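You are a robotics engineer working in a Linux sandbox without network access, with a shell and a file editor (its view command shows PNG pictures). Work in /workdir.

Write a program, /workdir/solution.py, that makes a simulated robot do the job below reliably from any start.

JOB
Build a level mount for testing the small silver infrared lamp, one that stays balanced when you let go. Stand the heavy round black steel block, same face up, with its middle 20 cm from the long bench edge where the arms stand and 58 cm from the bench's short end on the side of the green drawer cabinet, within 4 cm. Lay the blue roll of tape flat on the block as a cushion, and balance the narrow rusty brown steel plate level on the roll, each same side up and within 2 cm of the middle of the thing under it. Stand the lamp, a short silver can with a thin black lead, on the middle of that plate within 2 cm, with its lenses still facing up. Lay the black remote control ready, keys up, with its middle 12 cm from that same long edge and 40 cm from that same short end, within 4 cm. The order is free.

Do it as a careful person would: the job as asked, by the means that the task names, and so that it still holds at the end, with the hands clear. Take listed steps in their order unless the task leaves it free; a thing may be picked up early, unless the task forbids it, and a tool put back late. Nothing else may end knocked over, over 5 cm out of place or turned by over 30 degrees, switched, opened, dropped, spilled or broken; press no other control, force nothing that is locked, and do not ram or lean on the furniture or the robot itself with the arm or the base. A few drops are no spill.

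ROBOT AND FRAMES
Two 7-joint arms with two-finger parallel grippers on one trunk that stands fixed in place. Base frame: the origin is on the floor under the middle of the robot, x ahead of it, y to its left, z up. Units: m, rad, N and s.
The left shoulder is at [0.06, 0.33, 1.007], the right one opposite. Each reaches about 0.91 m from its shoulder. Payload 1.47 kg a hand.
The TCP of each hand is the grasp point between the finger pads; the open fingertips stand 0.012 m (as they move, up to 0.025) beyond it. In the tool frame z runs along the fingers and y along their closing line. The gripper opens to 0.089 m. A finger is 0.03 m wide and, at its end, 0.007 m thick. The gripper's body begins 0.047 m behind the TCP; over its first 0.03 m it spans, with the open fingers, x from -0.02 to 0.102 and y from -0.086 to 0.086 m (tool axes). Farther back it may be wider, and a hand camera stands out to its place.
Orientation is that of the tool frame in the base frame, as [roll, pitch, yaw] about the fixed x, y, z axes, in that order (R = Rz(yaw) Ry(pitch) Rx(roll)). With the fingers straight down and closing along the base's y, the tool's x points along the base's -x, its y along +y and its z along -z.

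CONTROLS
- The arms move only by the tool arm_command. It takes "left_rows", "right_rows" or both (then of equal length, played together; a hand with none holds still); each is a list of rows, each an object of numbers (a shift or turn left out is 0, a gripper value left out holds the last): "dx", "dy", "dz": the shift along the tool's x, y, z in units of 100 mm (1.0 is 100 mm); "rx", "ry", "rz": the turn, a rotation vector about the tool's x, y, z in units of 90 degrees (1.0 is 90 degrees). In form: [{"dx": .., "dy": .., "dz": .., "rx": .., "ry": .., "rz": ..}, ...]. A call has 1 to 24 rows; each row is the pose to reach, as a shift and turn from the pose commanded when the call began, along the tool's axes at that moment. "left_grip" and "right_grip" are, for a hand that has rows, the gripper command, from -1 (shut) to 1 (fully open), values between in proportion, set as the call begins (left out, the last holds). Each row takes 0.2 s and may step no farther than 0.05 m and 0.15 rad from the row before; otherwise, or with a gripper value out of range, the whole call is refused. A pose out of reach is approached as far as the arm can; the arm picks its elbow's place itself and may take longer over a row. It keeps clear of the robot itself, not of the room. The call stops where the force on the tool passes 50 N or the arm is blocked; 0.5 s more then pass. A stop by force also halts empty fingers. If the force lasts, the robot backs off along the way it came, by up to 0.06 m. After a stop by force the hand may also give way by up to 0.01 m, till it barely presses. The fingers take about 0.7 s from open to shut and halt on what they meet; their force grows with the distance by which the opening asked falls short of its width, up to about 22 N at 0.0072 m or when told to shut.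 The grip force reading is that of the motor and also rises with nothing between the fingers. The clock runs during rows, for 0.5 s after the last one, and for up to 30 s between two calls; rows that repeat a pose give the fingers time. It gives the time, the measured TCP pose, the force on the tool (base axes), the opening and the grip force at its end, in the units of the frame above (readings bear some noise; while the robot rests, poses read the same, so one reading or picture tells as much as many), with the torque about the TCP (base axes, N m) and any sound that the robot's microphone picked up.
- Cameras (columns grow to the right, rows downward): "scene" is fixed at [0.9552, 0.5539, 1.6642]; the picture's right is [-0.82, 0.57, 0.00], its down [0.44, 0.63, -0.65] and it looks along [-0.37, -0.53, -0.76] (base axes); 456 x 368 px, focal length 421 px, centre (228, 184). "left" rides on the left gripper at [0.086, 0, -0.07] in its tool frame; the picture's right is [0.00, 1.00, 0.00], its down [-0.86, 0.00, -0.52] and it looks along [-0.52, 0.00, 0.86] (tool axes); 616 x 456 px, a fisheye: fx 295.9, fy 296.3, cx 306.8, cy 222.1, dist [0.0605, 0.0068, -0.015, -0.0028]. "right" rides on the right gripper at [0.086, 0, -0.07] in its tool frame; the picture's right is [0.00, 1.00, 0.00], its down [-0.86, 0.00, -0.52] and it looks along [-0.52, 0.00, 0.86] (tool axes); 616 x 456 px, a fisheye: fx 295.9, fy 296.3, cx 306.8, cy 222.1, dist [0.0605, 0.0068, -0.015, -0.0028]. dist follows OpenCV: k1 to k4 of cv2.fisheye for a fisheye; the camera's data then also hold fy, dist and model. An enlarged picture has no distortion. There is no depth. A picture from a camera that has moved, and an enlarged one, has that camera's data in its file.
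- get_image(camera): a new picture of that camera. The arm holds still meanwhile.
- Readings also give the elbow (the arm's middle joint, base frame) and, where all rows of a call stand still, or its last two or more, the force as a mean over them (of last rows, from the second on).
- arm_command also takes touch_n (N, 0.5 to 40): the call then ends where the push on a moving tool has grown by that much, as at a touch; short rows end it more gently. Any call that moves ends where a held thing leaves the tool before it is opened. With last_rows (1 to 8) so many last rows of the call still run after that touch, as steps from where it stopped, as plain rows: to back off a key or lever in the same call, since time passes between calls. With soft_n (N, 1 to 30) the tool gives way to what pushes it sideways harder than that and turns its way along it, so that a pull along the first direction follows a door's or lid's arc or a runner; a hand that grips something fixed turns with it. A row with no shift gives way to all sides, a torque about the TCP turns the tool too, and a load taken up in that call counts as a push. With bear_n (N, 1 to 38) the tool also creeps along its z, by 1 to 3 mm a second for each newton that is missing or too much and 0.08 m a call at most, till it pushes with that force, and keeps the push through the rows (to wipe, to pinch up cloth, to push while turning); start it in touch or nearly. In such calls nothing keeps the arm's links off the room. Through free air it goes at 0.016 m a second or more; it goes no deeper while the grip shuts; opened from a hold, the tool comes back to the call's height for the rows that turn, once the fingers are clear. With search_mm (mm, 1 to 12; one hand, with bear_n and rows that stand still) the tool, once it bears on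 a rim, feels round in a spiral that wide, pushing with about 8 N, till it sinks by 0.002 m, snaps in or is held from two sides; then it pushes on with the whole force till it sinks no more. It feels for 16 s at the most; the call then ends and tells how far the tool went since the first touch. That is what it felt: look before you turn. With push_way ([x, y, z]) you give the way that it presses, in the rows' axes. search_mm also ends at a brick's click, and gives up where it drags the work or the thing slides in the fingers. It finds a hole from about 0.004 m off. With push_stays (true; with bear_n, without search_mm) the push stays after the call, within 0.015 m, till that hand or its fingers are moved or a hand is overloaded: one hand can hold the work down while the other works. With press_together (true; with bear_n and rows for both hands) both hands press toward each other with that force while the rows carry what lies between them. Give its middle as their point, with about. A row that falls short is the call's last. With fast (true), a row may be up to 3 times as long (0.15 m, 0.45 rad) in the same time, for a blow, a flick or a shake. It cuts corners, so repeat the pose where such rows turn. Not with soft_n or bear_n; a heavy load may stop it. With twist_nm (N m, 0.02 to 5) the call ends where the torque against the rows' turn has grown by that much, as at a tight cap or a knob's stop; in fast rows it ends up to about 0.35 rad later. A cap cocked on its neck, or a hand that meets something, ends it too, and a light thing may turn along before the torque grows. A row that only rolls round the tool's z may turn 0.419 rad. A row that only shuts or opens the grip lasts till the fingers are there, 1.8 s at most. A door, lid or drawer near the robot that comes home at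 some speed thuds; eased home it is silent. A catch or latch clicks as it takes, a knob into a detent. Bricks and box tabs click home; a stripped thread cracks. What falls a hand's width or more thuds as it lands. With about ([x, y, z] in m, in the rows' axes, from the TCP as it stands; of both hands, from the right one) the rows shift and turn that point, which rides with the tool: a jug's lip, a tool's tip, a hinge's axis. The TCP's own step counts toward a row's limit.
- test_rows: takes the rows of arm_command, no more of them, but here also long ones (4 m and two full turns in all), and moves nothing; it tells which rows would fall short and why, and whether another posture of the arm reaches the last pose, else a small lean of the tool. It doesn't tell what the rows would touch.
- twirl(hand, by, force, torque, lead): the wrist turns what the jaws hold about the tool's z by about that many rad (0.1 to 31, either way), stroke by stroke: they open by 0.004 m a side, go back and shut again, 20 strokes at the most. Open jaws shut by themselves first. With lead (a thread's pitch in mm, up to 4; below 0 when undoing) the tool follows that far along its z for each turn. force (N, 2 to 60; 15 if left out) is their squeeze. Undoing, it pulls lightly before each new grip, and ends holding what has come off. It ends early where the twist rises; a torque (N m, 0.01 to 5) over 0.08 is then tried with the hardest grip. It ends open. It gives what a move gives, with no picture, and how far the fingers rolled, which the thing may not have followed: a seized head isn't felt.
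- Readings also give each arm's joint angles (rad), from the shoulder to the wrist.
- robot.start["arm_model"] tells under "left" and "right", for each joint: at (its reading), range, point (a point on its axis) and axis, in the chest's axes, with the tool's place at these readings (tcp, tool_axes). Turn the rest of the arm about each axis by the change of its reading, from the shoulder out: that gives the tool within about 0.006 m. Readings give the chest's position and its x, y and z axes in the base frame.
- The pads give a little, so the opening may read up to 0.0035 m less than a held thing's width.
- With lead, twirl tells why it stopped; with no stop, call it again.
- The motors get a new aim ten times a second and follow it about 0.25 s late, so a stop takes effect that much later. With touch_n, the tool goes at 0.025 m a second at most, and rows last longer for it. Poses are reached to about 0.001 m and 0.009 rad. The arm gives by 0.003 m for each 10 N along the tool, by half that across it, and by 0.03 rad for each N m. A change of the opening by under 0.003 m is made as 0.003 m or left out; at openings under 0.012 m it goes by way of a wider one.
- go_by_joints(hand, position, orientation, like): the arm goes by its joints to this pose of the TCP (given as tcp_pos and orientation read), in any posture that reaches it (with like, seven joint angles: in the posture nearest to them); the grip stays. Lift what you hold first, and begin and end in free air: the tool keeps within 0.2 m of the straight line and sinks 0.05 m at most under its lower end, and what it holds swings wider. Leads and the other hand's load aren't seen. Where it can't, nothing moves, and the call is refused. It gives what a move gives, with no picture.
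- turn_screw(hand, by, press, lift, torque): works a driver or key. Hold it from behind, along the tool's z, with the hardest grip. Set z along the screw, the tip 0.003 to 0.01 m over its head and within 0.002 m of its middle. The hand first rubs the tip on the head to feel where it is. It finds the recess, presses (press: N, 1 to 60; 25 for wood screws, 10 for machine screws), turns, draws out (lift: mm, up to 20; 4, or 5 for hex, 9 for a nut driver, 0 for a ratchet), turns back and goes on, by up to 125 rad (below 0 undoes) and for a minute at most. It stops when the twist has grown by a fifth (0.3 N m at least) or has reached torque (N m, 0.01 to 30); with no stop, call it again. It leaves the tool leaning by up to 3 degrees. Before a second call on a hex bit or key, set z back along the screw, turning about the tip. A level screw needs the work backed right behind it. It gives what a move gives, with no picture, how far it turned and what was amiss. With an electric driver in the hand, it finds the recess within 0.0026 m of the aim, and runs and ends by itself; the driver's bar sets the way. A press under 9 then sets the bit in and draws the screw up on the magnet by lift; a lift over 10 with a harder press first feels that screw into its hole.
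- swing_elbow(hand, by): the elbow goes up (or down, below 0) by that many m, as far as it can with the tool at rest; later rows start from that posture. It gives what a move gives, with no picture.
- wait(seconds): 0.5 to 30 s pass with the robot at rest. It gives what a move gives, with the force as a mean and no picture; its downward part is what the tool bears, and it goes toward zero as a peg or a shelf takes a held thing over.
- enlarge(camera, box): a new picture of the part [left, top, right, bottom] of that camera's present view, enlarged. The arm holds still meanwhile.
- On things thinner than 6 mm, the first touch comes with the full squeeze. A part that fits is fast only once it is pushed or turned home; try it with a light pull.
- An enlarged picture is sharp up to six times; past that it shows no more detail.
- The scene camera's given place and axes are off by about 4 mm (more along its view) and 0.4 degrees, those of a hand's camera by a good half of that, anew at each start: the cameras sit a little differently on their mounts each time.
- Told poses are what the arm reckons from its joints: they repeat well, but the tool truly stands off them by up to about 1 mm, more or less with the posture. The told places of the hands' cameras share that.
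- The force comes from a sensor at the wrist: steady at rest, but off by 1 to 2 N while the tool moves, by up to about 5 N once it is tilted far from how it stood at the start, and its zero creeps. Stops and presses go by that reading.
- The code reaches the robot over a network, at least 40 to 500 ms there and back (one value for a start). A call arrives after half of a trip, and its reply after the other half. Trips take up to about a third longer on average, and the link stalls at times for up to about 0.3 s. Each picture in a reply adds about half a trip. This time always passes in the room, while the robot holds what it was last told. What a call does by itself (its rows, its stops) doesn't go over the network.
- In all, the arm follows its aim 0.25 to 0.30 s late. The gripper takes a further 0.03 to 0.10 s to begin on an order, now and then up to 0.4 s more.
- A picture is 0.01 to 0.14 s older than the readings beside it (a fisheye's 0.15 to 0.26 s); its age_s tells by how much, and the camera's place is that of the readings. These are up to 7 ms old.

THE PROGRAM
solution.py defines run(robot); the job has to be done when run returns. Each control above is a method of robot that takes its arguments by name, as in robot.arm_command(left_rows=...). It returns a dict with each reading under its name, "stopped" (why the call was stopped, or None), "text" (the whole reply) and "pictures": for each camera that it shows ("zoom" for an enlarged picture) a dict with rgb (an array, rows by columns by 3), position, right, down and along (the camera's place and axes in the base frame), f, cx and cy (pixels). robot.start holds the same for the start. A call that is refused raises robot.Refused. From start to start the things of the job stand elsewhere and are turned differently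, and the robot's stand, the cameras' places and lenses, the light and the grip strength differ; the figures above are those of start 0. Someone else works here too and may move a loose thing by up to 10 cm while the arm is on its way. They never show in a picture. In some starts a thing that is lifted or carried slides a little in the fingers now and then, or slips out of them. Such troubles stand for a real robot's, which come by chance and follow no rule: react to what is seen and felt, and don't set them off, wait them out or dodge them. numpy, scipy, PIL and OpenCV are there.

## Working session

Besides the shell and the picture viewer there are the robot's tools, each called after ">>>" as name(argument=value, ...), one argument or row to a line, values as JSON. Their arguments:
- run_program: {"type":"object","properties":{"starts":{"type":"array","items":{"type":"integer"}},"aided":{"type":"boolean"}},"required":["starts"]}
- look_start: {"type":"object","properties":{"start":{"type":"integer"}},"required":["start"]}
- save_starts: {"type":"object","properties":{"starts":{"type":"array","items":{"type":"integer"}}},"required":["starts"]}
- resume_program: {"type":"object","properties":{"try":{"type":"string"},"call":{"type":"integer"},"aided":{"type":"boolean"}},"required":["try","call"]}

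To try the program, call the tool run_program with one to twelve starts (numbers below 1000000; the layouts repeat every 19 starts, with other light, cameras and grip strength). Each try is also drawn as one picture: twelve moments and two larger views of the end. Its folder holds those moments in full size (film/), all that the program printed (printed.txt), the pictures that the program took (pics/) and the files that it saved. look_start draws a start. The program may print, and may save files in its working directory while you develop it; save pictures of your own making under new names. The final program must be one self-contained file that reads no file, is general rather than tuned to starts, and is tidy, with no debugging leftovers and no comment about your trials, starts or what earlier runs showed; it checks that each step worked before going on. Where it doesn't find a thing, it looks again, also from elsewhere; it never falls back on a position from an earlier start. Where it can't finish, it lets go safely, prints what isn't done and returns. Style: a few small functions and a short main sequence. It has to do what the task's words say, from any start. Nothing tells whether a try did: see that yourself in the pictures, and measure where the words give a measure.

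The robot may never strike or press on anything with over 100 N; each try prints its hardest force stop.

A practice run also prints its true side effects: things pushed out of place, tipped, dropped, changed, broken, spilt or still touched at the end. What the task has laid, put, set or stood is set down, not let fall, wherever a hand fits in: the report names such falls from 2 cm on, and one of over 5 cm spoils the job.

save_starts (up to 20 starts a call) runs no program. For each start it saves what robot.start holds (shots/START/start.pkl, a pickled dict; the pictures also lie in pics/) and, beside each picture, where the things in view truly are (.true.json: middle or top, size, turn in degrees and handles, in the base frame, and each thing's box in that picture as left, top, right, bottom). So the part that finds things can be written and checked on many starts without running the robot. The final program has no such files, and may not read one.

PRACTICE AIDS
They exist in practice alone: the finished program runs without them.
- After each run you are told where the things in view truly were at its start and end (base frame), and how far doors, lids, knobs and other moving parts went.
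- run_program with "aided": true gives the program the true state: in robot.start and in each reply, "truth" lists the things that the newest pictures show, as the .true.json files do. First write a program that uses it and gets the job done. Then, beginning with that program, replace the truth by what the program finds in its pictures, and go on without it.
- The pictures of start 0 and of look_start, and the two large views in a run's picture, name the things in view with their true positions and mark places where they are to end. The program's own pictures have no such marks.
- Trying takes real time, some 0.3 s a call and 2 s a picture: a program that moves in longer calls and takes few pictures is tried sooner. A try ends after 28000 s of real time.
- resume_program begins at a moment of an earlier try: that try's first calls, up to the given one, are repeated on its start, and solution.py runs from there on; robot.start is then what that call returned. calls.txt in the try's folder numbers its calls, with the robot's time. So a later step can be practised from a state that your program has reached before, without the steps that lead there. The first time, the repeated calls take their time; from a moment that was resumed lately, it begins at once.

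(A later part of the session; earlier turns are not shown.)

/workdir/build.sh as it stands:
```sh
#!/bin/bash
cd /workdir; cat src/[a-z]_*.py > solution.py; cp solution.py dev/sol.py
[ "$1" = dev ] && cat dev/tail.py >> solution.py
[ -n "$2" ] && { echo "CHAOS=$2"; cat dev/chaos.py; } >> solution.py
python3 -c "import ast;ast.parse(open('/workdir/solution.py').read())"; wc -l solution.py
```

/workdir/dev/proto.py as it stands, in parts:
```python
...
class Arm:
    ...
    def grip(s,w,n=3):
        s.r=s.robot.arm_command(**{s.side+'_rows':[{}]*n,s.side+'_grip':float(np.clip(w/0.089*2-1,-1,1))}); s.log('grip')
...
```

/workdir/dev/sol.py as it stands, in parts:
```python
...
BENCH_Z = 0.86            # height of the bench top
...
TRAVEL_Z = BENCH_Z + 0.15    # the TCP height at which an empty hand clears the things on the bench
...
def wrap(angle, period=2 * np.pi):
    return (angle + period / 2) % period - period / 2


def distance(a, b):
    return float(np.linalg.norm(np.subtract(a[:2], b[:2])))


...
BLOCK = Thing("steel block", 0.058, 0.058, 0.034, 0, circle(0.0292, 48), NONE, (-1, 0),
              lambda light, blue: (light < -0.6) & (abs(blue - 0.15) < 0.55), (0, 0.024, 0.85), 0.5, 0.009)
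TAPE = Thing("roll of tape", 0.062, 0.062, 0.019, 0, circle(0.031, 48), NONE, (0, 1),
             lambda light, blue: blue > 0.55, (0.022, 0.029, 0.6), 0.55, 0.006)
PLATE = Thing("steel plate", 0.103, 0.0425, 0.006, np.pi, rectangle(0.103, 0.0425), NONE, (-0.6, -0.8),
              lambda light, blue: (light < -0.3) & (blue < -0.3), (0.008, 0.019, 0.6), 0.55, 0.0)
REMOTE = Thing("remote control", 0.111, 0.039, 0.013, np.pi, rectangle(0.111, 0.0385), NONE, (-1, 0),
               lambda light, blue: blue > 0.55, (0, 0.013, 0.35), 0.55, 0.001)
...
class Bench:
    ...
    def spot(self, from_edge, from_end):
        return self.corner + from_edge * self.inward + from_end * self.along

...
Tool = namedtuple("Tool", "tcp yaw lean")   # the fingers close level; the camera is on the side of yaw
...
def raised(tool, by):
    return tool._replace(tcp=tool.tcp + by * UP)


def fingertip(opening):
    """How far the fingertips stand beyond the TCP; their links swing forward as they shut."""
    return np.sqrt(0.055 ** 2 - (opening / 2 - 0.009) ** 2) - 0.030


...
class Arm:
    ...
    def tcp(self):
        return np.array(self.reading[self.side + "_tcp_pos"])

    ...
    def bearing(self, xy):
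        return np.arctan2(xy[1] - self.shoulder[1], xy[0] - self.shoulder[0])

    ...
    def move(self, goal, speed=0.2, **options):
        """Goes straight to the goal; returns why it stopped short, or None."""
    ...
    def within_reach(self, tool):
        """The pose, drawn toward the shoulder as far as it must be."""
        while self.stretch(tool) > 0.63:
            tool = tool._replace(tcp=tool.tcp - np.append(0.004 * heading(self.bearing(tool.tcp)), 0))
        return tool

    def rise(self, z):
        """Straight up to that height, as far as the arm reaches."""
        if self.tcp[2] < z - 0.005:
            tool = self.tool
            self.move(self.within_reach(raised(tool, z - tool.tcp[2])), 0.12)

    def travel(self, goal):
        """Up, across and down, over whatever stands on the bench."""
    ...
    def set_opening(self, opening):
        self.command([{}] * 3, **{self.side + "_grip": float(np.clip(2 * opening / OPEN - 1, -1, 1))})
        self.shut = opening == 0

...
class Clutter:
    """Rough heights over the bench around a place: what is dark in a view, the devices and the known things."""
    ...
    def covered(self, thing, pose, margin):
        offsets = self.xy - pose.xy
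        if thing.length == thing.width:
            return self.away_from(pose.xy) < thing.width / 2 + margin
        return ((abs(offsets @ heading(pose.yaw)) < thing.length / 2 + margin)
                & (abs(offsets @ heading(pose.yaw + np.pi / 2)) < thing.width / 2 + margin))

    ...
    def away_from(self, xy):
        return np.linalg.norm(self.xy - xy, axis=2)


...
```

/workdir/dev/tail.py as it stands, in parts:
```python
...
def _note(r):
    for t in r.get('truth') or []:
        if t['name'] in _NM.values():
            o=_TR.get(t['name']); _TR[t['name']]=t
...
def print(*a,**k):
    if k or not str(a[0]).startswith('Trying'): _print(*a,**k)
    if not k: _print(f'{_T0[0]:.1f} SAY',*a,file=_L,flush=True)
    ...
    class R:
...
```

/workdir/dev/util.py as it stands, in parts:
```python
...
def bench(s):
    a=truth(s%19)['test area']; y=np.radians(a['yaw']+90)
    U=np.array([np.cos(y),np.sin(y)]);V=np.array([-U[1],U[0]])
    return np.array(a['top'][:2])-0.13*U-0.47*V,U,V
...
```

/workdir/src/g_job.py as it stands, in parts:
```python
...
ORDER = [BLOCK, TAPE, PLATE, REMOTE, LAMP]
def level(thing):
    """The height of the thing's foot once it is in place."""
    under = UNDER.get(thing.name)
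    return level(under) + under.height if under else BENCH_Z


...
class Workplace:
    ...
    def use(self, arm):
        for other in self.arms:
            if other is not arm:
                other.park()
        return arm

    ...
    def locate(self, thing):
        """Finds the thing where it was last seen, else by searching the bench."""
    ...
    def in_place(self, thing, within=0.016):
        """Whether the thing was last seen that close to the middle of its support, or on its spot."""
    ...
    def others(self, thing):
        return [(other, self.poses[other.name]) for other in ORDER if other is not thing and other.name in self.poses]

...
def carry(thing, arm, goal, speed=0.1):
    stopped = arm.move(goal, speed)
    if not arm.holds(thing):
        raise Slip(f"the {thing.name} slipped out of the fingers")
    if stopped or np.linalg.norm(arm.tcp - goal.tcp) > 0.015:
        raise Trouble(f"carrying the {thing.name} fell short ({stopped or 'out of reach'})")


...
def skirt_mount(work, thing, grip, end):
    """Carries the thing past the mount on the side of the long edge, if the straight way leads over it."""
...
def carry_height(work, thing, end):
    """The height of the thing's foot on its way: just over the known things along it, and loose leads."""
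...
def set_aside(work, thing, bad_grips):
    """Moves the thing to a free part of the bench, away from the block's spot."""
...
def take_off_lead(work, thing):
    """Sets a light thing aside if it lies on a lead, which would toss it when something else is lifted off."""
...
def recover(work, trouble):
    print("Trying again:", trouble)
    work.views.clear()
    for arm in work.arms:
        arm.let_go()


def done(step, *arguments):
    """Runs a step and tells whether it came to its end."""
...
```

```bash
cd /workdir && cat src/f_plan.py src/g_job.py; cat dev/tail.py; cat dev/mk_drag.sh
```

```text
# ---------------------------------------------------------------- planning a grip

Grip = namedtuple("Grip", "arm yaw lean offset end_yaw")
CELL = 0.002      # the spacing of the maps of the bench


def find_devices(views, bench):
    """The places that are covered by big, dark grey things between the short end and the block's spot."""
    xy = bench.spot(np.arange(0.01, 0.49, CELL)[:, None, None], np.arange(0.02, BLOCK_SPOT[1], CELL)[:, None])
    covered = np.zeros(xy.shape[:2], bool)
    for view in views:
        light, blue, _, seen = view.at(xy, BENCH_Z)
        grey = (seen & (light < -0.85) & ((blue > 0) | (light < -1.3))).astype(np.uint8)
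        blobs = cv2.connectedComponentsWithStats(cv2.morphologyEx(grey, cv2.MORPH_OPEN, np.ones((5, 5))))[2][1:]
        for left, top, columns, rows, cells in blobs:
            covered[top:top + rows, left:left + columns] |= cells * CELL ** 2 > 0.01
    return KDTree(xy[covered])


class Clutter:
    """Rough heights over the bench around a place: what is dark in a view, the devices and the known things."""

    def __init__(self, view, middle, devices, others, own):
        self.xy = grid(middle, 0.26, CELL)
        light, _, _, seen = view.at(self.xy, BENCH_Z + 0.01)
        light[~seen] = 0
        thin = cv2.morphologyEx(light, cv2.MORPH_BLACKHAT, np.ones((5, 5))) > 0.6
        dark = (thin | (light < -1.3)).astype(np.uint8)
        dark[self.covered(*own, 0.005)] = 0
        solid = cv2.morphologyEx(dark, cv2.MORPH_OPEN, np.ones((5, 5)))
        self.from_device = devices.query(self.xy, distance_upper_bound=0.12)[0]
        self.height = np.maximum(0.02 * dark + 0.019 * solid, 0.05 * (self.from_device < 0.006))
        for thing, pose in others:
            top = pose.base + thing.height - BENCH_Z
            self.height = np.maximum(self.height, top * self.covered(thing, pose, 0.002))
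        self.room = cv2.distanceTransform((self.height == 0).astype(np.uint8), cv2.DIST_L2, 5) * CELL
        self.seen, self.leads, self.devices = seen, thin & (dark > solid), devices

    def covered(self, thing, pose, margin):
        offsets = self.xy - pose.xy
        if thing.length == thing.width:
            return self.away_from(pose.xy) < thing.width / 2 + margin
        return ((abs(offsets @ heading(pose.yaw)) < thing.length / 2 + margin)
                & (abs(offsets @ heading(pose.yaw + np.pi / 2)) < thing.width / 2 + margin))

    def overlap(self, tool, points):
        """How deep the points of the hand would be in the clutter, summed."""
        points = tool.tcp + points @ tool_axes(tool.yaw, tool.lean).T
        cells = np.clip(np.rint((points[:, :2] - self.xy[0, 0]) / CELL).astype(int), 0, len(self.xy) - 1)
        return (BENCH_Z + self.height[cells[:, 0], cells[:, 1]] - points[:, 2]).clip(0, 0.02).sum()

    def overhang(self, places):
        """How far these places reach over the devices, which may be tall, summed."""
        return (0.02 - self.devices.query(places, distance_upper_bound=0.02)[0]).clip(0).sum()

    def free_spot(self, near, room, allowed):
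        """An allowed place close to near that has that much room, or the most there is; and the room it has."""
        cost = self.away_from(near) + 10 * (room - self.room).clip(0) + 10 * ~(allowed & self.seen)
        cell = np.unravel_index(cost.argmin(), cost.shape)
        return Pose(self.xy[cell], 0.0, BENCH_Z), self.room[cell]

    def away_from(self, xy):
        return np.linalg.norm(self.xy - xy, axis=2)


def wide_open(thing):
    return min(OPEN, thing.width + (0.018 if thing is REMOTE else 0.024))


def hand_points(thing):
    """Points of the open hand, with some play."""
    hand = np.vstack(hand_parts(wide_open(thing)))
    points = [hand + (0, 0.004, 0), hand - (0, 0.004, 0)]
    if thing is TAPE:      # a lead that the shutting fingertips brush would toss the light roll
        sweep = np.arange(thing.width / 2, wide_open(thing) / 2 + 0.014, 0.004)
        points += list(product(np.arange(-0.022, 0.023, 0.002), np.append(sweep, -sweep), [fingertip(thing.width)]))
    return np.vstack(points)


def plan_grip(arms, thing, pose, end, lift, clutter, end_clutter, failed):
    """The best hand and pose to take the thing and to set it down at end, carried with its foot at lift."""
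    points = hand_points(thing)
    around = np.radians(np.arange(0, 360, 10))
    yaws = pose.yaw + np.arange(0, 2 * np.pi, thing.period) if thing.period else around
    offsets = np.linspace(-0.048, 0.048, 9) if thing.length > thing.width else [0.0]
    turn_cost = 1.0 if thing is LAMP else 0.1
    options = []
    for arm, lean, offset in product(arms, np.radians(np.arange(0, 61, 5)), offsets):
        def costs(place, yaws, clutter):
            for yaw in arm.unwound(yaws, place.xy):
                tool = gripping(thing, place.xy, place.base, yaw, lean, offset)
                if arm.reaches(tool, raised(tool, max(lift - place.base, 0.05))):
                    yield yaw, (0.25 * (yaw - arm.bearing(place.xy)) ** 2 + 15 * max(arm.stretch(tool) - 0.58, 0)
                                + 8 * clutter.overlap(tool, points) + 150 * clutter.overhang(arm.forearm(tool)))

        starts = list(costs(pose, yaws, clutter))
        ends = list(costs(end, np.append(yaws, around), end_clutter)) if starts else []
        for (yaw, cost), (end_yaw, end_cost) in product(starts, ends):
            tried = sum(abs(wrap(yaw - old.yaw, np.pi)) < 0.4 and abs(offset - old.offset) < 0.005 for old in failed)
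            cost += end_cost + 1.5 * lean + 800 * offset ** 2 + turn_cost * abs(end_yaw - yaw) + 2 * tried
            options.append((cost, Grip(arm, yaw, lean, offset, end_yaw)))
    if not options:
        raise Trouble(f"no hand reaches both the {thing.name} and its place")
    return min(options, key=lambda option: option[0])[1]


# ---------------------------------------------------------------- keeping track of the things

STACK = [BLOCK, TAPE, PLATE, LAMP]
UNDER = {upper.name: lower for lower, upper in zip(STACK, STACK[1:])}
SPOTS = {BLOCK.name: BLOCK_SPOT, REMOTE.name: REMOTE_SPOT}
ORDER = [BLOCK, TAPE, PLATE, REMOTE, LAMP]


def level(thing):
    """The height of the thing's foot once it is in place."""
    under = UNDER.get(thing.name)
    return level(under) + under.height if under else BENCH_Z


def find(thing, views, near, radius, bases, strictness=1.0):
    """The thing's pose, in the best of these views and at the likeliest of these heights, or None."""
    fits = [match(thing, view, near, radius, base) for view in views for base in bases]
    score, pose = max(fits, key=lambda fit: fit[0])
    return pose if score > strictness * thing.sure else None


class Workplace:
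    """The two arms, the bench and what has been seen on it."""

    def __init__(self, robot):
        self.robot = robot
        self.arms = [Arm(robot, "left"), Arm(robot, "right")]
        self.bench = self.devices = None
        self.poses = {}      # where each thing was last seen
        self.views = {}      # the view from above of each thing seen since anything was last touched

    def use(self, arm):
        for other in self.arms:
            if other is not arm:
                other.park()
        return arm

    def look_down(self, xy, height):
        arm = min(self.arms, key=lambda arm: distance(xy, arm.shoulder) + 0.08 * arm.parked)
        return self.use(arm).look_down(xy, BENCH_Z + height)

    def find_bench(self):
        """Follows the long edge to the short end on the robot's right, where the drawer cabinet stands."""
        views = [View(picture) for picture in self.robot.start["pictures"].values()]
        for attempt in range(5):
            rough = fit_long_edge(views)
            place = rough.spot(0.1 + 0.03 * attempt, 0.14) if rough else np.array([0.5, 0.3 * (-1) ** attempt])
            views.append(self.look_down(place, 0.42))
            rough = fit_long_edge(views)
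            self.bench = rough and fit_short_end(views[-1], rough)
            if self.bench:
                return views[-1]
        raise GaveUp("the bench's corner wasn't found")

    def survey(self):
        """Finds the bench, looks over its middle, refines its long edge and notes the things seen."""
        for arm in self.arms:
            arm.unfold()
        end_view = self.find_bench()
        views = [self.look_down(self.bench.spot(0.2, along), 0.38) for along in (0.45, 0.75)]
        rough = fit_long_edge(views + [end_view])
        self.bench = rough and fit_short_end(end_view, rough) or self.bench
        self.devices = find_devices([end_view, views[0]], self.bench)
        for thing in ORDER:
            self.note(thing, find(thing, views, self.bench.spot(0.25, 0.6), 0.36, [BENCH_Z], 0.8))

    def note(self, thing, pose):
        if pose:
            self.poses[thing.name] = pose

    def look_at(self, thing, xy):
        """Looks for the thing around that place, and again from over it if it isn't right below."""
        for _ in range(3):
            near_stack = distance(xy, self.bench.spot(*BLOCK_SPOT)) < 0.12
            view = self.look_down(xy, near_stack * (level(thing) - BENCH_Z) + thing.height + 0.235)
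            half_hidden = thing is BLOCK and find(thing, [view], xy, 0.008, [BENCH_Z], 0.7)
            pose = half_hidden or find(thing, [view], xy, 0.16, {BENCH_Z, level(thing)})
            if not pose:
                return False
            if distance(pose.xy, xy) < 0.04:
                self.poses[thing.name], self.views[thing.name] = pose, view
                return True
            xy = pose.xy
        return False

    def locate(self, thing):
        """Finds the thing where it was last seen, else by searching the bench."""
        last = self.poses.get(thing.name)
        if thing.name in self.views or (last and self.look_at(thing, last.xy)):
            return self.poses[thing.name]
        self.note(thing, last and last._replace(base=BENCH_Z))
        places = [self.bench.spot(*spot) for spot in product((0.15, 0.33), (0.42, 0.62, 0.82))]
        for place in sorted(places, key=lambda place: distance(place, last.xy) if last else 0):
            pose = find(thing, [self.look_down(place, 0.36)], place, 0.3, {BENCH_Z, level(thing)}, 0.8)
            if pose and self.look_at(thing, pose.xy):
                return self.poses[thing.name]
        raise Trouble(f"the {thing.name} wasn't found")

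    def apart(self, thing, other):
        """The distance between the middles of two things as they were last seen."""
        if thing.name not in self.poses or other.name not in self.poses:
            return np.inf
        return distance(self.poses[thing.name].xy, self.poses[other.name].xy)

    def in_place(self, thing, within=0.016):
        """Whether the thing was last seen that close to the middle of its support, or on its spot."""
        pose, under = self.poses.get(thing.name), UNDER.get(thing.name)
        if not pose or pose.base != level(thing):
            return False
        if under:
            return self.apart(thing, under) < within and self.in_place(under)
        return distance(pose.xy, self.bench.spot(*SPOTS[thing.name])) < 0.028

    def others(self, thing):
        return [(other, self.poses[other.name]) for other in ORDER if other is not thing and other.name in self.poses]

    def clutter(self, view, middle, thing):
        return Clutter(view, middle, self.devices, self.others(thing), (thing, self.poses[thing.name]))


# ---------------------------------------------------------------- moving a thing

def confirm(thing, arm, pose):
    """The thing's middle as the hand at it sees it."""
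    view = arm.view()
    for base in (pose.base, pose.base + 0.007):      # it may lie on a lead
        seen = find(thing, [view], pose.xy, 0.04, [base], 0.7)
        if seen and distance(seen.xy, pose.xy) < 0.013:
            return seen.xy
    raise Trouble(f"the {thing.name} is no longer where it was")


def take(thing, grip, pose):
    """Feels down around the thing and grips it."""
    arm = grip.arm
    arm.rise(TRAVEL_Z)
    arm.set_opening(wide_open(thing))
    tool = gripping(thing, pose.xy, pose.base, grip.yaw, grip.lean, grip.offset)
    arm.travel(arm.within_reach(raised(tool, max(thing.height - thing.tips + 0.025, 0.055))))
    pose = pose._replace(xy=(pose.xy + confirm(thing, arm, pose)) / 2)
    tool = gripping(thing, pose.xy, pose.base, grip.yaw, grip.lean, grip.offset)
    arm.move(raised(tool, thing.height - thing.tips + 0.015), 0.025, touch_n=6)
    arm.move(tool, 0.02, touch_n=6)
    if arm.tcp[2] - tool.tcp[2] > 0.002:
        arm.move(tool, 0.008, touch_n=6)
    confirm(thing, arm, pose)
    if arm.tcp[2] - tool.tcp[2] > min(0.4 * thing.height, 0.01):
        raise BadGrip(f"a finger met something beside the {thing.name}")
    for opening in (thing.width - 0.007, 0):      # a thing that tips between the fingers isn't forced over
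        arm.set_opening(opening)
        if not arm.spans(thing):
            arm.set_opening(wide_open(thing))
            raise BadGrip(f"the fingers didn't close on the sides of the {thing.name}")
    return tool


def carry(thing, arm, goal, speed=0.1):
    stopped = arm.move(goal, speed)
    if not arm.holds(thing):
        raise Slip(f"the {thing.name} slipped out of the fingers")
    if stopped or np.linalg.norm(arm.tcp - goal.tcp) > 0.015:
        raise Trouble(f"carrying the {thing.name} fell short ({stopped or 'out of reach'})")


def set_down(thing, grip, end):
    """Carries the thing over end, lowers it till it is borne, lets go and draws the hand away upward."""
    arm = grip.arm
    tool = gripping(thing, end.xy, end.base, grip.end_yaw, grip.lean, grip.offset)
    carry(thing, arm, raised(tool, arm.tcp[2] - tool.tcp[2]), 0.08)
    if not arm.move(raised(tool, min(0.012, arm.tcp[2] - tool.tcp[2])), 0.02, touch_n=4):
        arm.move(raised(tool, -0.012), 0.007, touch_n=3)
    for _ in range(4):
        height = arm.tcp[2]
        if height - tool.tcp[2] < 0.003 or not arm.holds(thing):
            break
        arm.move(raised(tool, -0.004), 0.007, touch_n=4)
        if height - arm.tcp[2] < 0.001:
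            break
    if arm.holds(thing) and arm.tcp[2] - tool.tcp[2] < -0.01:
        raise Trouble(f"nothing bears the {thing.name}")
    arm.set_opening(wide_open(thing))
    arm.move(arm.within_reach(raised(arm.tool, thing.height - thing.tips + 0.035)), 0.06)


def find_support(thing, grip, end):
    """Carries the thing up beside its support, and returns the support's pose as the hand's camera sees it."""
    arm, under = grip.arm, UNDER[thing.name]
    side = np.sign(heading(grip.end_yaw + np.pi / 2) @ (arm.tcp[:2] - end.xy))
    for turn in (1.95 * side, np.pi, -1.95 * side):
        tool = gripping(thing, end.xy + 0.1 * heading(grip.end_yaw + turn), end.base, grip.end_yaw, grip.lean)
        carry(thing, arm, arm.within_reach(raised(tool, arm.tcp[2] - tool.tcp[2])))
        seen = find(under, [arm.view()], end.xy, 0.03, [level(under)])
        if seen:
            return seen
    raise Trouble(f"the {under.name} is no longer where it was")


def skirt_mount(work, thing, grip, end):
    """Carries the thing past the mount on the side of the long edge, if the straight way leads over it."""
    arm, middle = grip.arm, work.poses[BLOCK.name].xy
    gaps = np.linalg.norm(np.linspace(arm.tcp[:2], end.xy, 30) - middle, axis=1)
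    if gaps.min() < min(0.1, gaps[0] - 0.01, gaps[-1] - 0.01):
        across = heading(np.arctan2(*(end.xy - arm.tcp[:2])[::-1]) + np.pi / 2)
        beside = middle - 0.125 * np.sign(across @ work.bench.inward) * across
        tool = Tool(np.append(beside, arm.tcp[2]), (grip.yaw + grip.end_yaw) / 2, grip.lean)
        carry(thing, arm, arm.within_reach(tool))


def carry_height(work, thing, end):
    """The height of the thing's foot on its way: just over the known things along it, and loose leads."""
    pose = work.poses[thing.name]
    path = np.linspace(pose.xy, end.xy, 30)
    tops = [seen.base + other.height for other, seen in work.others(thing)
            if np.linalg.norm(path - seen.xy, axis=1).min() < (thing.length + other.length) / 2 + 0.02]
    return max(BENCH_Z + 0.03, pose.base, end.base, *tops) + 0.015


def transfer(work, thing, end, end_view, bad_grips, lift=None):
    """Takes the thing to end with its foot at the height lift. After trouble on the way it is put back."""
    pose = work.locate(thing)
    lift = lift or carry_height(work, thing, end)
    grip = plan_grip(work.arms, thing, pose, end, lift, work.clutter(work.views[thing.name], pose.xy, thing),
                     work.clutter(end_view, end.xy, thing), bad_grips)
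    if end.base > BENCH_Z and abs(grip.offset) > 0.02:      # held by its end it may droop
        return set_aside(work, thing, bad_grips)
    arm = work.use(grip.arm)
    work.views.clear()
    try:
        lifted = raised(take(thing, grip, pose), lift - pose.base)
        carry(thing, arm, lifted, 0.06)
        if end.base > pose.base:
            support = find_support(thing, grip, end)
            work.note(UNDER[thing.name], support)
            end = end._replace(xy=support.xy)
        elif thing is REMOTE and work.in_place(PLATE):
            skirt_mount(work, thing, grip, end)
        set_down(thing, grip, end)
        work.note(thing, end)
    except Trouble as trouble:
        if isinstance(trouble, BadGrip):
            bad_grips.append(grip)
        elif isinstance(trouble, Slip):
            work.note(thing, Pose(arm.tcp[:2], 0.0, BENCH_Z))
        elif arm.holds(thing):
            arm.rise(lifted.tcp[2])
            set_down(thing, grip._replace(end_yaw=grip.yaw), pose)
        raise


def set_aside(work, thing, bad_grips):
    """Moves the thing to a free part of the bench, away from the block's spot."""
    pose, middle = work.locate(thing), work.bench.spot(0.2, 0.5)
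    view = work.look_down(middle, 0.36)
    clutter = work.clutter(view, middle, thing)
    across, along = work.bench.measure(clutter.xy)
    allowed = (across > 0.06) & (across < 0.25) & (along > 0.3) & (clutter.from_device > 0.1)
    allowed &= (clutter.away_from(work.bench.spot(*BLOCK_SPOT)) > 0.12) & (clutter.away_from(pose.xy) > 0.04)
    end, room = clutter.free_spot(pose.xy, thing.length / 2 + 0.03, allowed)
    if room < thing.width / 2 + 0.005:
        raise Trouble(f"there is no room to set the {thing.name} aside")
    transfer(work, thing, end, view, bad_grips)


# ---------------------------------------------------------------- the job

def clear_spot(work, thing):
    """A free place for the thing close to its spot, and the view of it. Things of the job are moved off it."""
    spot = work.bench.spot(*SPOTS[thing.name])
    for _ in ORDER:
        view = work.look_down(spot, 0.3)
        for other in ORDER[1:]:
            work.note(other, other is not thing and find(other, [view], spot, 0.12, [BENCH_Z]))
        clutter = work.clutter(view, spot, thing)
        end, room = clutter.free_spot(spot, thing.length / 2 + 0.012, clutter.away_from(spot) < 0.02)
        in_way = [other for other, seen in work.others(thing) if other is not BLOCK and seen.base == BENCH_Z
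                  and clutter.covered(other, seen, thing.length / 2 + 0.004)[clutter.away_from(end.xy) < 0.001].any()]
        if not in_way:
            return end, view
        set_aside(work, in_way[0], [])
    raise Trouble(f"the spot for the {thing.name} isn't free")


def free_leaning(work):
    """Slides the block out from under whatever has fallen against it, which then comes to lie flat."""
    if work.look_at(TAPE, work.poses[BLOCK.name].xy) and work.in_place(TAPE, 0.025):
        set_aside(work, TAPE, [])
    pose = work.locate(BLOCK)
    view = work.views[BLOCK.name]
    for thing in (TAPE, PLATE):
        work.note(thing, find(thing, [view], pose.xy, 0.09, [BENCH_Z + 0.02], 0.4))
    clutter = work.clutter(view, pose.xy, BLOCK)
    end, _ = clutter.free_spot(pose.xy, 0.08, abs(clutter.away_from(pose.xy) - 0.07) < 0.005)
    transfer(work, BLOCK, end, view, [], lift=BENCH_Z + 0.003)


def bring(work, thing, bad_grips):
    """One go at bringing the thing to its place, once what bears it is in place."""
    under = UNDER.get(thing.name)
    if not under:
        transfer(work, thing, *clear_spot(work, thing), bad_grips)
    elif work.poses[thing.name].base == BENCH_Z:
        put(work, under)
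        transfer(work, thing, Pose(work.poses[under.name].xy, 0.0, level(thing)), work.views[under.name], bad_grips)
    elif work.in_place(thing, 0.03):
        transfer(work, thing, Pose(work.poses[under.name].xy, 0.0, level(thing)), work.views[thing.name], bad_grips)
    else:
        set_aside(work, thing, bad_grips)


def put(work, thing):
    """Goes on till the thing is seen in its place."""
    bad_grips, setbacks = [], 0
    for attempt in range(12):
        try:
            if setbacks in (2, 5) and (thing is TAPE or thing is PLATE) and work.apart(thing, BLOCK) < 0.09:
                setbacks += 1
                free_leaning(work)
            work.locate(thing)
            if work.in_place(thing, 0.009 if attempt < 4 else 0.016):
                return
            bring(work, thing, bad_grips)
        except Trouble as trouble:
            setbacks += not isinstance(trouble, Slip)
            recover(work, trouble)
    raise GaveUp(f"the {thing.name} couldn't be brought to its place")


def take_off_lead(work, thing):
    """Sets a light thing aside if it lies on a lead, which would toss it when something else is lifted off."""
    bad_grips = []
    for _ in range(4):
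        try:
            pose = work.locate(thing)
            clutter = work.clutter(work.views[thing.name], pose.xy, thing)
            if clutter.leads[clutter.covered(thing, pose, 0.012)].any():
                set_aside(work, thing, bad_grips)
            return
        except Trouble as trouble:
            recover(work, trouble)


def recover(work, trouble):
    print("Trying again:", trouble)
    work.views.clear()
    for arm in work.arms:
        arm.let_go()


def done(step, *arguments):
    """Runs a step and tells whether it came to its end."""
    try:
        step(*arguments)
    except (Trouble, GaveUp) as reason:
        print("Giving up a step:", reason)
        return False
    return True


def run(robot):
    work = Workplace(robot)
    if done(work.survey):
        done(take_off_lead, work, TAPE)
        for thing in ORDER + [REMOTE]:      # the remote is looked at once more at the end
            if thing.name not in UNDER or work.in_place(UNDER[thing.name]):
                done(put, work, thing)
    for arm in work.arms:
        done(arm.park)
    missing = [thing.name for thing in ORDER if not work.in_place(thing)]
    print("Not in place: " + ", ".join(missing) if missing else "Everything is in place.")


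# ================= development logging =================
import pickle as _pk, time as _tm, traceback as _tb
_L=open('log.txt','w'); _PICS=[]; _TR={}; _T0=[0]
_NM={'steel block':'round steel block','roll of tape':'insulating tape','steel plate':'rusty steel plate','remote control':'remote control','infrared lamp':'infrared lamp'}
def _log(*a): print(f'{_T0[0]:.1f}',*a,file=_L,flush=True)
def _note(r):
    for t in r.get('truth') or []:
        if t['name'] in _NM.values():
            o=_TR.get(t['name']); _TR[t['name']]=t
def _f(x,n=3): return np.round(x,n).tolist()
_cmd=Arm.command
def _command(s,rows,**o):
    st=_cmd(s,rows,**o); r=s.reading; k=s.side; _T0[0]=r['time']; _note(r)
    _log('  ',k[0],len(rows),o or '',_f(s.tcp,4),'F',r[k+'_wrist_force'],'w',r[k+'_grip_width'],'q',_f(r[k+'_joint angles'],1),'ez',round(r[k+'_elbow'][2],2),st or '',[(a,b) for a,b in r.items() if 'sound' in a or 'heard' in a or 'micro' in a] or '')
    if st: _log('TEXT',[l for l in r['text'].split('\n') if not l.startswith(('left_','right_','chest','time','truth'))])
    return st
Arm.command=_command
_vi=View.__init__
def _view(s,p,parts=()):
    _vi(s,p,parts); s.n=len(_PICS); _PICS.append((p,parts,dict(_TR)))
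View.__init__=_view
_m=match
def match(th,v,near,radius,base):
    sc,p=_m(th,v,near,radius,base); t=_TR.get(_NM[th.name])
    _log('match',v.n,th.name,'r',radius,'base',round(base,3),'score',round(sc,2),p and (_f(p.xy),round(np.degrees(p.yaw))), t and p and ('err',_f(1000*(p.xy-t['centre'][:2]),0),'z',t['foot_top_z'][0],'tilt',t['tilt']))
    return sc,p
_pg=plan_grip
def plan_grip(arms,th,pose,end,lift,c1,c2,failed):
    t=_tm.time(); g=_pg(arms,th,pose,end,lift,c1,c2,failed)
    _log('PLAN',th.name,g.arm.side,'yaw/lean/end',_f(np.degrees([g.yaw,g.lean,g.end_yaw]),0),'off',g.offset,'lift',round(lift,3),'end',_f(end.xy),'cpu',round(_tm.time()-t,1))
    return g
_print=print
def print(*a,**k):
    if k or not str(a[0]).startswith('Trying'): _print(*a,**k)
    if not k: _print(f'{_T0[0]:.1f} SAY',*a,file=_L,flush=True)
_run=run
def run(robot):
    class R:
        def __getattr__(s,n):
            a=getattr(robot,n)
            if n in('get_image','enlarge'):
                def g(**k):
                    r=a(**k); _note(r); return r
                return g
            return a
    _note(robot.start)
    try: _run(R())
    finally:
        _print('tilts',[t['tilt'] for t in _TR.values()])
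        _pk.dump(_PICS,open('views.pkl','wb'))
#!/bin/bash
cd /workdir; cat src/[a-z]_*.py > dev/sol.py; sed "s/0.55, 0.006)/0.55, $1)/" dev/sol.py > solution.py
cat >> solution.py <<'X'

def run(robot):
    work = Workplace(robot)
    work.survey(); take_off_lead(work, TAPE); work.locate(BLOCK)
X
cat dev/tail.py >> solution.py
```

```bash
cd /workdir && ls runs | tail -30; ls runs/023_start23 runs/023_start23/film; cat dev/sum.py; cat dev/drag.py; grep -n "PLAN\|SAY" runs/023_start23/log.txt runs/023_start23/*/log.txt 2>/dev/null | head -30
```

```text
018_start37
019_start19
019_start23
019_start25
019_start26
019_start31
019_start34
020_start23
021_start22
021_start27
021_start30
021_start32
021_start33
021_start42
022_start42
023_start23
023_start32
023_start38
023_start42
024_start23
024_start30
024_start33
024_start4
024_start42
024_start61
025_start33
025_start61
026_start30
026_start33
026_start42
runs/023_start23:
calls.txt
film
film.png
log.txt
pics
printed.txt
solution.py
views.pkl

runs/023_start23/film:
00_0s.png
01_20s.png
02_41s.png
03_61s.png
04_83s.png
05_100s.png
06_125s.png
07_151s.png
08_181s.png
09_213s.png
10_251s.png
11_287s.png
import sys,re,numpy as np
for d in sys.argv[1:]:
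    L=open(d+'/log.txt').read().replace("'","").split('\n'); out=[]
    for l in L:
        t=l.split(' ')[0]
        if ' PLAN ' in l:
            m=re.search(r"PLAN (.*?) (left|right) yaw/lean/end \[(.*?)\] off (\S+)",l); out.append(f"{m[1].split()[-1]}:{m[2][0]}{m[3].replace('.0','').replace(', ','/')}"+(f"o{float(m[4]):.3f}" if abs(float(m[4]))>1e-4 else ''))
        elif ' SAY ' in l and 'Everything' not in l: out.append(f"<{t} {l.split('SAY ')[1].replace('Trying again: the ','')[:60]}>")
        elif 'leant' in l: out.append(f"<{t} LEANT>")
        elif 'heard' in l and 'TEXT' not in l: out.append(f"<{t} {re.search('heard, (.*?)[)]',l)[1]}>")
    T='\n'.join(L); q=np.array([eval(m) for m in re.findall(r" q (\[.*?\])",T)]); F=np.array([eval(m) for m in re.findall(r" F (\[.*?\])",T)]); ez=min(map(float,re.findall(r" ez (\S+)",T)))
    print(d[5:],' '.join(out),f"| q6min {q[:,5].min()} ez {ez} Fxy {np.abs(F[:,:2]).max()} Fz {F[:,2].max()}")
import glob,re,numpy as np,pickle,sys,cv2
sys.path.insert(0,'/workdir/dev')
from sol import *
ims=[]
for d in sys.argv[1:]:
    try: L=open(d+'/log.txt').read().split('\n'); V=pickle.load(open(d+'/views.pkl','rb'))
    except: continue
    P=[l for l in L if ' PLAN ' in l]
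    if not P or 'tape' not in P[0]: continue
    seen=False; n=None
    for l in L:
        seen|=' PLAN ' in l
        m=re.search(r"match (\d+) steel block",l)
        if m and seen: n=int(m[1]); c=np.array(V[n][2]['round steel block']['centre'][:2]); break
    if n is None: continue
    p=V[n][0]; xy=grid(c+(-.02,.03),.2,.002)[::-1,::-1]
    px=project(p,np.dstack([xy,np.full(xy.shape[:2],.865)])).astype(np.float32)
    im=np.ascontiguousarray(cv2.remap(p['rgb'],px,None,cv2.INTER_LINEAR)[...,::-1])
    g=re.search(r"(left|right) yaw/lean/end \[(.*?), (.*?),",P[0])
    cv2.putText(im,d[5:].replace('_start',' ')+f" {g[1][0]}{g[2][:-2]}/{g[3][:-2]}",(2,14),0,.5,(0,255,255),1); ims.append(im)
while len(ims)%7: ims.append(ims[0]*0)
cv2.imwrite('dev/h.png',np.vstack([np.hstack(ims[i:i+7]) for i in range(0,len(ims),7)]))
runs/023_start23/log.txt:22:38.4 PLAN roll of tape right yaw/lean/end [-0.0, 50.0, 10.0] off 0.0 lift 0.909 end [0.621, -0.14] cpu 0.1
runs/023_start23/log.txt:48:82.6 PLAN steel block right yaw/lean/end [10.0, 10.0, 10.0] off 0.0 lift 0.905 end [0.627, -0.02] cpu 0.3
runs/023_start23/log.txt:72:115.3 PLAN roll of tape right yaw/lean/end [30.0, 5.0, 30.0] off 0.0 lift 0.909 end [0.63, -0.018] cpu 0.4
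runs/023_start23/log.txt:101:144.3 PLAN steel plate right yaw/lean/end [81.0, 5.0, 40.0] off 0.0 lift 0.928 end [0.625, -0.017] cpu 1.0
runs/023_start23/log.txt:137:191.3 PLAN remote control left yaw/lean/end [-88.0, 15.0, -60.0] off -0.011999999999999997 lift 0.934 end [0.548, -0.201] cpu 1.1
runs/023_start23/log.txt:169:246.8 PLAN infrared lamp left yaw/lean/end [-33.0, 10.0, -33.0] off 0.0 lift 0.934 end [0.623, -0.016] cpu 0.1
runs/023_start23/log.txt:198:286.8 SAY Everything is in place.
```

View /workdir/runs/023_start23/film.png

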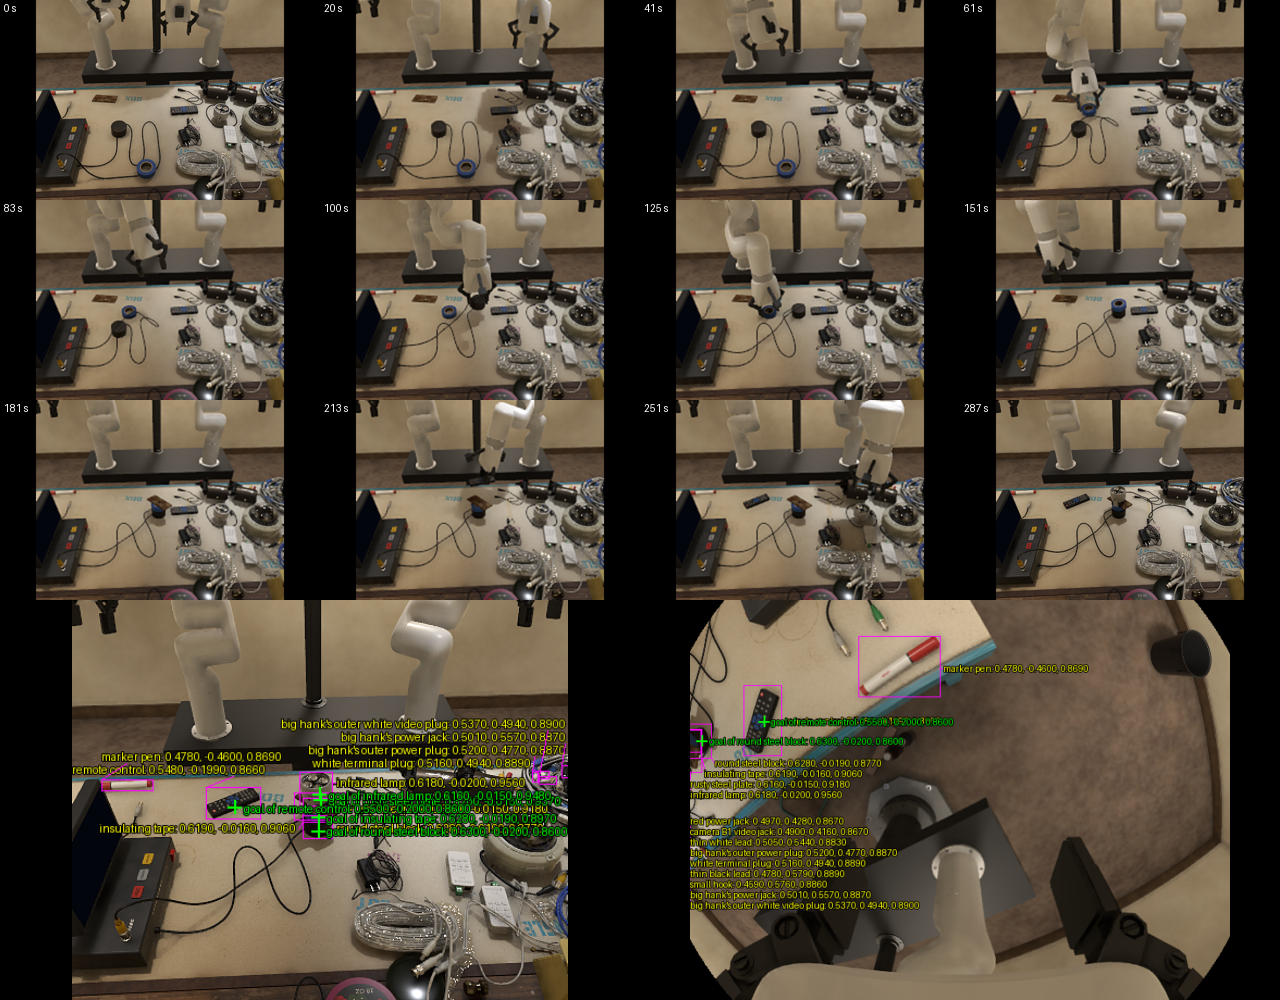

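```bash
cd /workdir && python3 - <<'X'
p='src/g_job.py'; s=open(p).read()
old=s[s.index("def skirt_mount("):s.index("def carry_height(")]
new='''def skirt_block(work, thing, grip, end):
    """Carries the thing round the block, on the side away from the devices, if the straight way passes close."""
    arm, middle = grip.arm, work.poses[BLOCK.name].xy
    length = distance(arm.tcp, end.xy)
    ahead = (end.xy - arm.tcp[:2]) / length
    across = np.array([-ahead[1], ahead[0]])
    across *= np.sign(across @ (work.bench.along - work.bench.inward))
    offset = arm.tcp[:2] - middle
    if 0.03 < -offset @ ahead < length - 0.03 and -0.04 < offset @ across < 0.1:
        beside = Tool(np.append(middle + 0.125 * across, arm.tcp[2]), (grip.yaw + grip.end_yaw) / 2, grip.lean)
        carry(thing, arm, arm.within_reach(beside))


'''
s=s.replace(old,new)
s=s.replace('''        elif thing is REMOTE and work.in_place(PLATE):
            skirt_mount(work, thing, grip, end)
''','''        elif thing is not BLOCK and end.base == BENCH_Z and BLOCK.name in work.poses:
            skirt_block(work, thing, grip, end)
''')
s=s.replace('''def set_aside(work, thing, bad_grips):
    """Moves the thing to a free part of the bench, away from the block's spot."""''','''def set_aside(work, thing, bad_grips, least=0.04):
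    """Moves the thing by at least that much to a free part of the bench, away from the block's spot."""''')
s=s.replace("(clutter.away_from(pose.xy) > 0.04)","(clutter.away_from(pose.xy) > least)")
s=s.replace('''        return Clutter(view, middle, self.devices, self.others(thing), (thing, self.poses[thing.name]))
''','''        return Clutter(view, middle, self.devices, self.others(thing), (thing, self.poses[thing.name]))

    def meets_lead(self, thing, margin):
        """Whether a lead is seen to come that close to the thing's rim."""
        pose = self.locate(thing)
        clutter = self.clutter(self.views[thing.name], pose.xy, thing)
        return clutter.leads[clutter.covered(thing, pose, margin)].any()
''')
old=s[s.index("def take_off_lead("):s.index("def recover(")]
new='''def take_off_leads(work):
    """Sets the light roll aside while it lies on a lead, which would toss it or cling to it."""
    bad_grips, moves = [], 0
    for _ in range(6):
        try:
            if moves == 2 or not work.meets_lead(TAPE, 0.008 if moves else 0.012):
                return
            set_aside(work, TAPE, bad_grips, least=0.1)
            moves += 1
        except Trouble as trouble:
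            recover(work, trouble)


def brush_off_leads(work):
    """Sweeps the shut fingers just over the block while a lead may lie on it, which would tilt the roll."""
    for way in (-work.bench.inward, work.bench.inward, -work.bench.along):
        if not work.meets_lead(BLOCK, 0.008):
            return
        middle = work.poses[BLOCK.name].xy
        arm = work.use(min(work.arms, key=lambda arm: distance(middle, arm.shoulder)))
        yaw = arm.bearing(middle) + wrap(np.arctan2(way[1], way[0]) + np.pi / 2 - arm.bearing(middle), np.pi)
        over = Tool(np.append(middle, level(TAPE) + fingertip(0)), yaw, 0.0)
        work.views.clear()
        arm.set_opening(0)
        arm.travel(raised(over, 0.03))
        arm.move(raised(over, -0.005), 0.02, touch_n=3)
        top = arm.tcp[2] + 0.002
'''
print(len(new))
open(p,'w').write(s)
X
grep -n "def take_off_lead" -A14 src/g_job.py; sed -n 60,72p runs/023_start23/log.txt | cut -c1-220; cat runs/023_start23/calls.txt | sed -n 60,100p | cut -c1-120
```

```text
1220
336:def take_off_lead(work, thing):
337-    """Sets a light thing aside if it lies on a lead, which would toss it when something else is lifted off."""
338-    bad_grips = []
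339-    for _ in range(4):
340-        try:
341-            pose = work.locate(thing)
342-            clutter = work.clutter(work.views[thing.name], pose.xy, thing)
343-            if clutter.leads[clutter.covered(thing, pose, 0.012)].any():
344-                set_aside(work, thing, bad_grips)
345-            return
346-        except Trouble as trouble:
347-            recover(work, trouble)
348-
349-
350-def recover(work, trouble):
102.5    r 9 {'touch_n': 4} [0.6263, -0.0202, 0.9046] F [0.2, -0.2, -6.8] w 0.0572 q [0.4, 0.5, 0.2, 1.5, -0.2, 0.9, 0.4] ez 1.23  
105.5    r 18 {'touch_n': 3} [0.6257, -0.0193, 0.8925] F [0.4, -0.3, -4.7] w 0.0572 q [0.4, 0.5, 0.2, 1.6, -0.2, 0.9, 0.4] ez 1.23 stopped in row 12 (right hand): the force on the tool changed by as much as was asked; th
105.5 TEXT ["right joints allow a turn about the tool's z of: [3.142, -3.84]", "stopped in row 12 (right hand): the force on the tool changed by as much as was asked; the commanded pose now lies on the row's line, as far
108.0    r 3 {'right_grip': 0.8426966292134832} [0.6255, -0.0199, 0.8925] F [0.0, -0.1, 0.3] w 0.082 q [0.4, 0.5, 0.2, 1.6, -0.2, 0.9, 0.4] ez 1.23  
109.8    r 6  [0.6248, -0.0197, 0.9522] F [-0.2, -0.2, 0.1] w 0.082 q [0.4, 0.5, 0.2, 1.5, -0.2, 1.0, 0.4] ez 1.24  
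111.0    r 3  [0.6256, -0.02, 1.0098] F [0.2, -0.2, -0.2] w 0.082 q [0.4, 0.5, 0.2, 1.4, -0.2, 1.2, 0.4] ez 1.25  
112.4    r 3 {'right_grip': 1.0} [0.6257, -0.02, 1.0101] F [0.0, -0.4, 0.3] w 0.0888 q [0.4, 0.5, 0.2, 1.3, -0.2, 1.2, 0.4] ez 1.25  
113.9    r 4  [0.5915, -0.0396, 1.0254] F [0.1, -0.4, 0.2] w 0.0888 q [0.3, 0.1, 0.2, 2.0, -0.0, 0.6, 0.0] ez 1.29  
113.9 match 16 steel block r 0.008 base 0.86 score 0.69 ([0.63, -0.018], 0) ('err', [2.0, 1.0], 'z', 0.86, 'tilt', 0)
115.3    r 3  [0.5833, -0.153, 1.0112] F [0.0, -0.6, 0.2] w 0.0888 q [0.2, -0.1, 0.1, 2.2, 0.0, 0.5, -0.0] ez 1.3  
115.3 match 17 roll of tape r 0.16 base 0.86 score 0.81 ([0.624, -0.139], 0) ('err', [2.0, 1.0], 'z', 0.86, 'tilt', 0)
115.3 match 17 roll of tape r 0.16 base 0.894 score 0.0 None None
115.3 PLAN roll of tape right yaw/lean/end [30.0, 5.0, 30.0] off 0.0 lift 0.909 end [0.63, -0.018] cpu 0.4
60 117.1 s arm_command
61 118.5 s arm_command
62 119.5 s arm_command
63 119.5 s get_image
64 121.4 s arm_command
65 123.4 s arm_command
66 123.5 s get_image
67 125.1 s arm_command
68 126.3 s arm_command
69 127.8 s arm_command
70 128.8 s arm_command
71 128.8 s get_image
72 130.9 s arm_command
73 131.7 s arm_command
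74 134.1 s arm_command
75 135.8 s arm_command
76 137.2 s arm_command
77 138.8 s arm_command
78 139.9 s arm_command
79 141.3 s arm_command
80 141.3 s get_image
81 143.5 s arm_command
82 144.3 s arm_command
83 144.3 s get_image
84 146.4 s arm_command
85 147.8 s arm_command
86 150.6 s arm_command
87 151.7 s arm_command
88 151.7 s get_image
89 153.9 s arm_command
90 155.5 s arm_command
91 155.6 s get_image
92 157.7 s arm_command
93 158.9 s arm_command
94 160.7 s arm_command
95 163.3 s arm_command
96 163.4 s get_image
97 165.4 s arm_command
98 166.2 s arm_command
99 168.5 s arm_command
100 169.8 s arm_command
```

```bash
cd /workdir && python3 - <<'X'
p='src/g_job.py'; s=open(p).read()
old=s[s.index("def take_off_lead("):s.index("def recover(")]
new='''def take_off_leads(work):
    """Sets the light roll aside while it lies on a lead, which would toss it or cling to it."""
    bad_grips, moves = [], 0
    for _ in range(6):
        try:
            if moves == 2 or not work.meets_lead(TAPE, 0.008 if moves else 0.012):
                return
            set_aside(work, TAPE, bad_grips, least=0.1)
            moves += 1
        except Trouble as trouble:
            recover(work, trouble)


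def brush_off_leads(work):
    """Sweeps the shut fingers just over the block while a lead may lie on it, which would tilt the roll."""
    for way in (-work.bench.inward, work.bench.inward, -work.bench.along):
        if not work.meets_lead(BLOCK, 0.008):
            return
        middle = work.poses[BLOCK.name].xy
        arm = work.use(min(work.arms, key=lambda arm: distance(middle, arm.shoulder)))
        height = level(TAPE) + fingertip(0) + 0.0015
        start, end = (arm.within_reach(Tool(np.append(middle + reach * way, height), arm.bearing(middle), 0.0))
                      for reach in (-0.045, 0.065))
        work.views.clear()
        arm.set_opening(0)
        arm.travel(raised(start, 0.02))
        if not arm.move(start, 0.02, touch_n=3):
            arm.move(end, 0.02, touch_n=4)
        arm.rise(TRAVEL_Z)


'''
s=s.replace(old,new)
s=s.replace('''        done(take_off_lead, work, TAPE)
        for thing in ORDER + [REMOTE]:      # the remote is looked at once more at the end
''','''        done(take_off_leads, work)
        if done(put, work, BLOCK):
            done(brush_off_leads, work)
        for thing in ORDER + [REMOTE]:      # the remote is looked at once more at the end
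''')
open(p,'w').write(s)
t=open('dev/tail.py').read()
if 'resumed' not in t:
    t=t.replace("    _note(robot.start)\n","    if len(robot.start.get('pictures') or {})<3:  # resumed\n        R.start={**robot.start,'pictures':{c:robot.get_image(camera=c)['pictures'][c] for c in ('scene','left','right')}}\n    _note(robot.start)\n")
    open('dev/tail.py','w').write(t)
X
sed -i 's/take_off_lead(work, TAPE)/take_off_leads(work)/' dev/mk_drag.sh; ./build.sh dev; sed -n 52,60p runs/023_start23/calls.txt
```

```text
996 solution.py
52 108.0 s arm_command
53 109.8 s arm_command
54 111.0 s arm_command
55 112.4 s arm_command
56 113.9 s arm_command
57 114.0 s get_image
58 115.3 s arm_command
59 115.3 s get_image
60 117.1 s arm_command
```

>>> resume_program(
  try="023_start23",
  call=56,
  aided=true,
)

```text
start 23: the program ran to its end; ended at 366 s after 151 calls; force stops 0; side effects: none; picture: runs/027_start23/film.png
truly, at the start (base frame, m): round steel block middle [0.721, -0.172, 0.88], turned 161.0 degrees; test area top [0.56, -0.13, 0.86], turned -90.0 degrees; insulating tape middle [0.888, -0.07, 0.872], turned -154.0 degrees; rusty steel plate middle [0.525, -0.254, 0.863], turned -90.0 degrees; infrared lamp middle [0.668, 0.227, 0.895], turned -90.0 degrees; remote control middle [0.62, 0.088, 0.866], turned -177.0 degrees; extension jack middle [0.486, 0.093, 0.866], turned 173.0 degrees; camera stand middle [0.498, 0.194, 0.893], turned to -0.0 degrees (shut 0.0, open 70.0); pink power jack middle [0.436, 0.201, 0.866], turned -169.0 degrees; extension plug middle [0.531, 0.065, 0.865], turned -14.0 degrees; camera B2 video jack middle [0.437, 0.215, 0.867], turned 180.0 degrees; black power lead middle [0.464, 0.206, 0.869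]; black video lead middle [0.464, 0.212, 0.868]; wing nut middle [0.525, 0.189, 0.873], turned to -0.0 degrees (shut 0.0, open 90.0); black extension lead middle [0.547, 0.138, 0.863]; bullet camera middle [0.539, 0.235, 0.892], turned -104.0 degrees
truly, at the end (base frame, m): round steel block middle [0.63, -0.019, 0.877], turned 162.0 degrees; test area top [0.56, -0.13, 0.86], turned -90.0 degrees; insulating tape middle [0.629, -0.02, 0.903], turned -143.0 degrees; rusty steel plate middle [0.628, -0.018, 0.916], turned -131.0 degrees; infrared lamp middle [0.628, -0.015, 0.953], turned -89.0 degrees; remote control middle [0.548, -0.2, 0.866], turned -150.0 degrees; small hook middle [0.459, 0.576, 0.886], turned -90.0 degrees; thin black lead middle [0.478, 0.579, 0.889]; marker pen middle [0.478, -0.46, 0.869], turned -87.0 degrees; white terminal plug middle [0.516, 0.494, 0.889], turned 123.0 degrees; big hank's outer power plug middle [0.52, 0.477, 0.887], turned 91.0 degrees; big hank's power jack middle [0.501, 0.557, 0.887], turned -36.0 degrees; thin white lead middle [0.505, 0.544, 0.883]; camera B1 video jack middle [0.49, 0.416, 0.867], turned 67.0 degrees; red power jack middle [0.497, 0.428, 0.867], turned 142.0 degrees; big hank's outer white video plug middle [0.537, 0.494, 0.89], turned 75.0 degrees
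truly, parts that move: camera stand turns from 0 (shut) to 70 (open) degrees: -0 at the start, -0 to 4.6 on the way, 4.6 at the end; wing nut turns from 0 (shut) to 90 (open) degrees: -0 at the start, -0 to -0 on the way, -0 at the end; recorder switch turns from -12 (shut) to 12 (open) degrees: -12 at the start, -12 to -12 on the way, -12 at the end; erase button slides from 0 (shut) to 2 (open) mm: -0 at the start, -0 to -0 on the way, -0 at the end; snapshot button slides from 0 (shut) to 2 (open) mm: -0 at the start, -0 to -0 on the way, -0 at the end; wing nut turns from 0 (shut) to 90 (open) degrees: -0 at the start, -0 to -0 on the way, -0 at the end; wing nut turns from 0 (shut) to 90 (open) degrees: 0 at the start, 0 to 0 on the way, 0 at the end; lamp bracket turns from 0 (shut) to 80 (open) degrees: 0 at the start, 0 to 0.8 on the way, 0.7 at the end
Everything is in place.
tilts [0, 0, 0, 1, 0]
```

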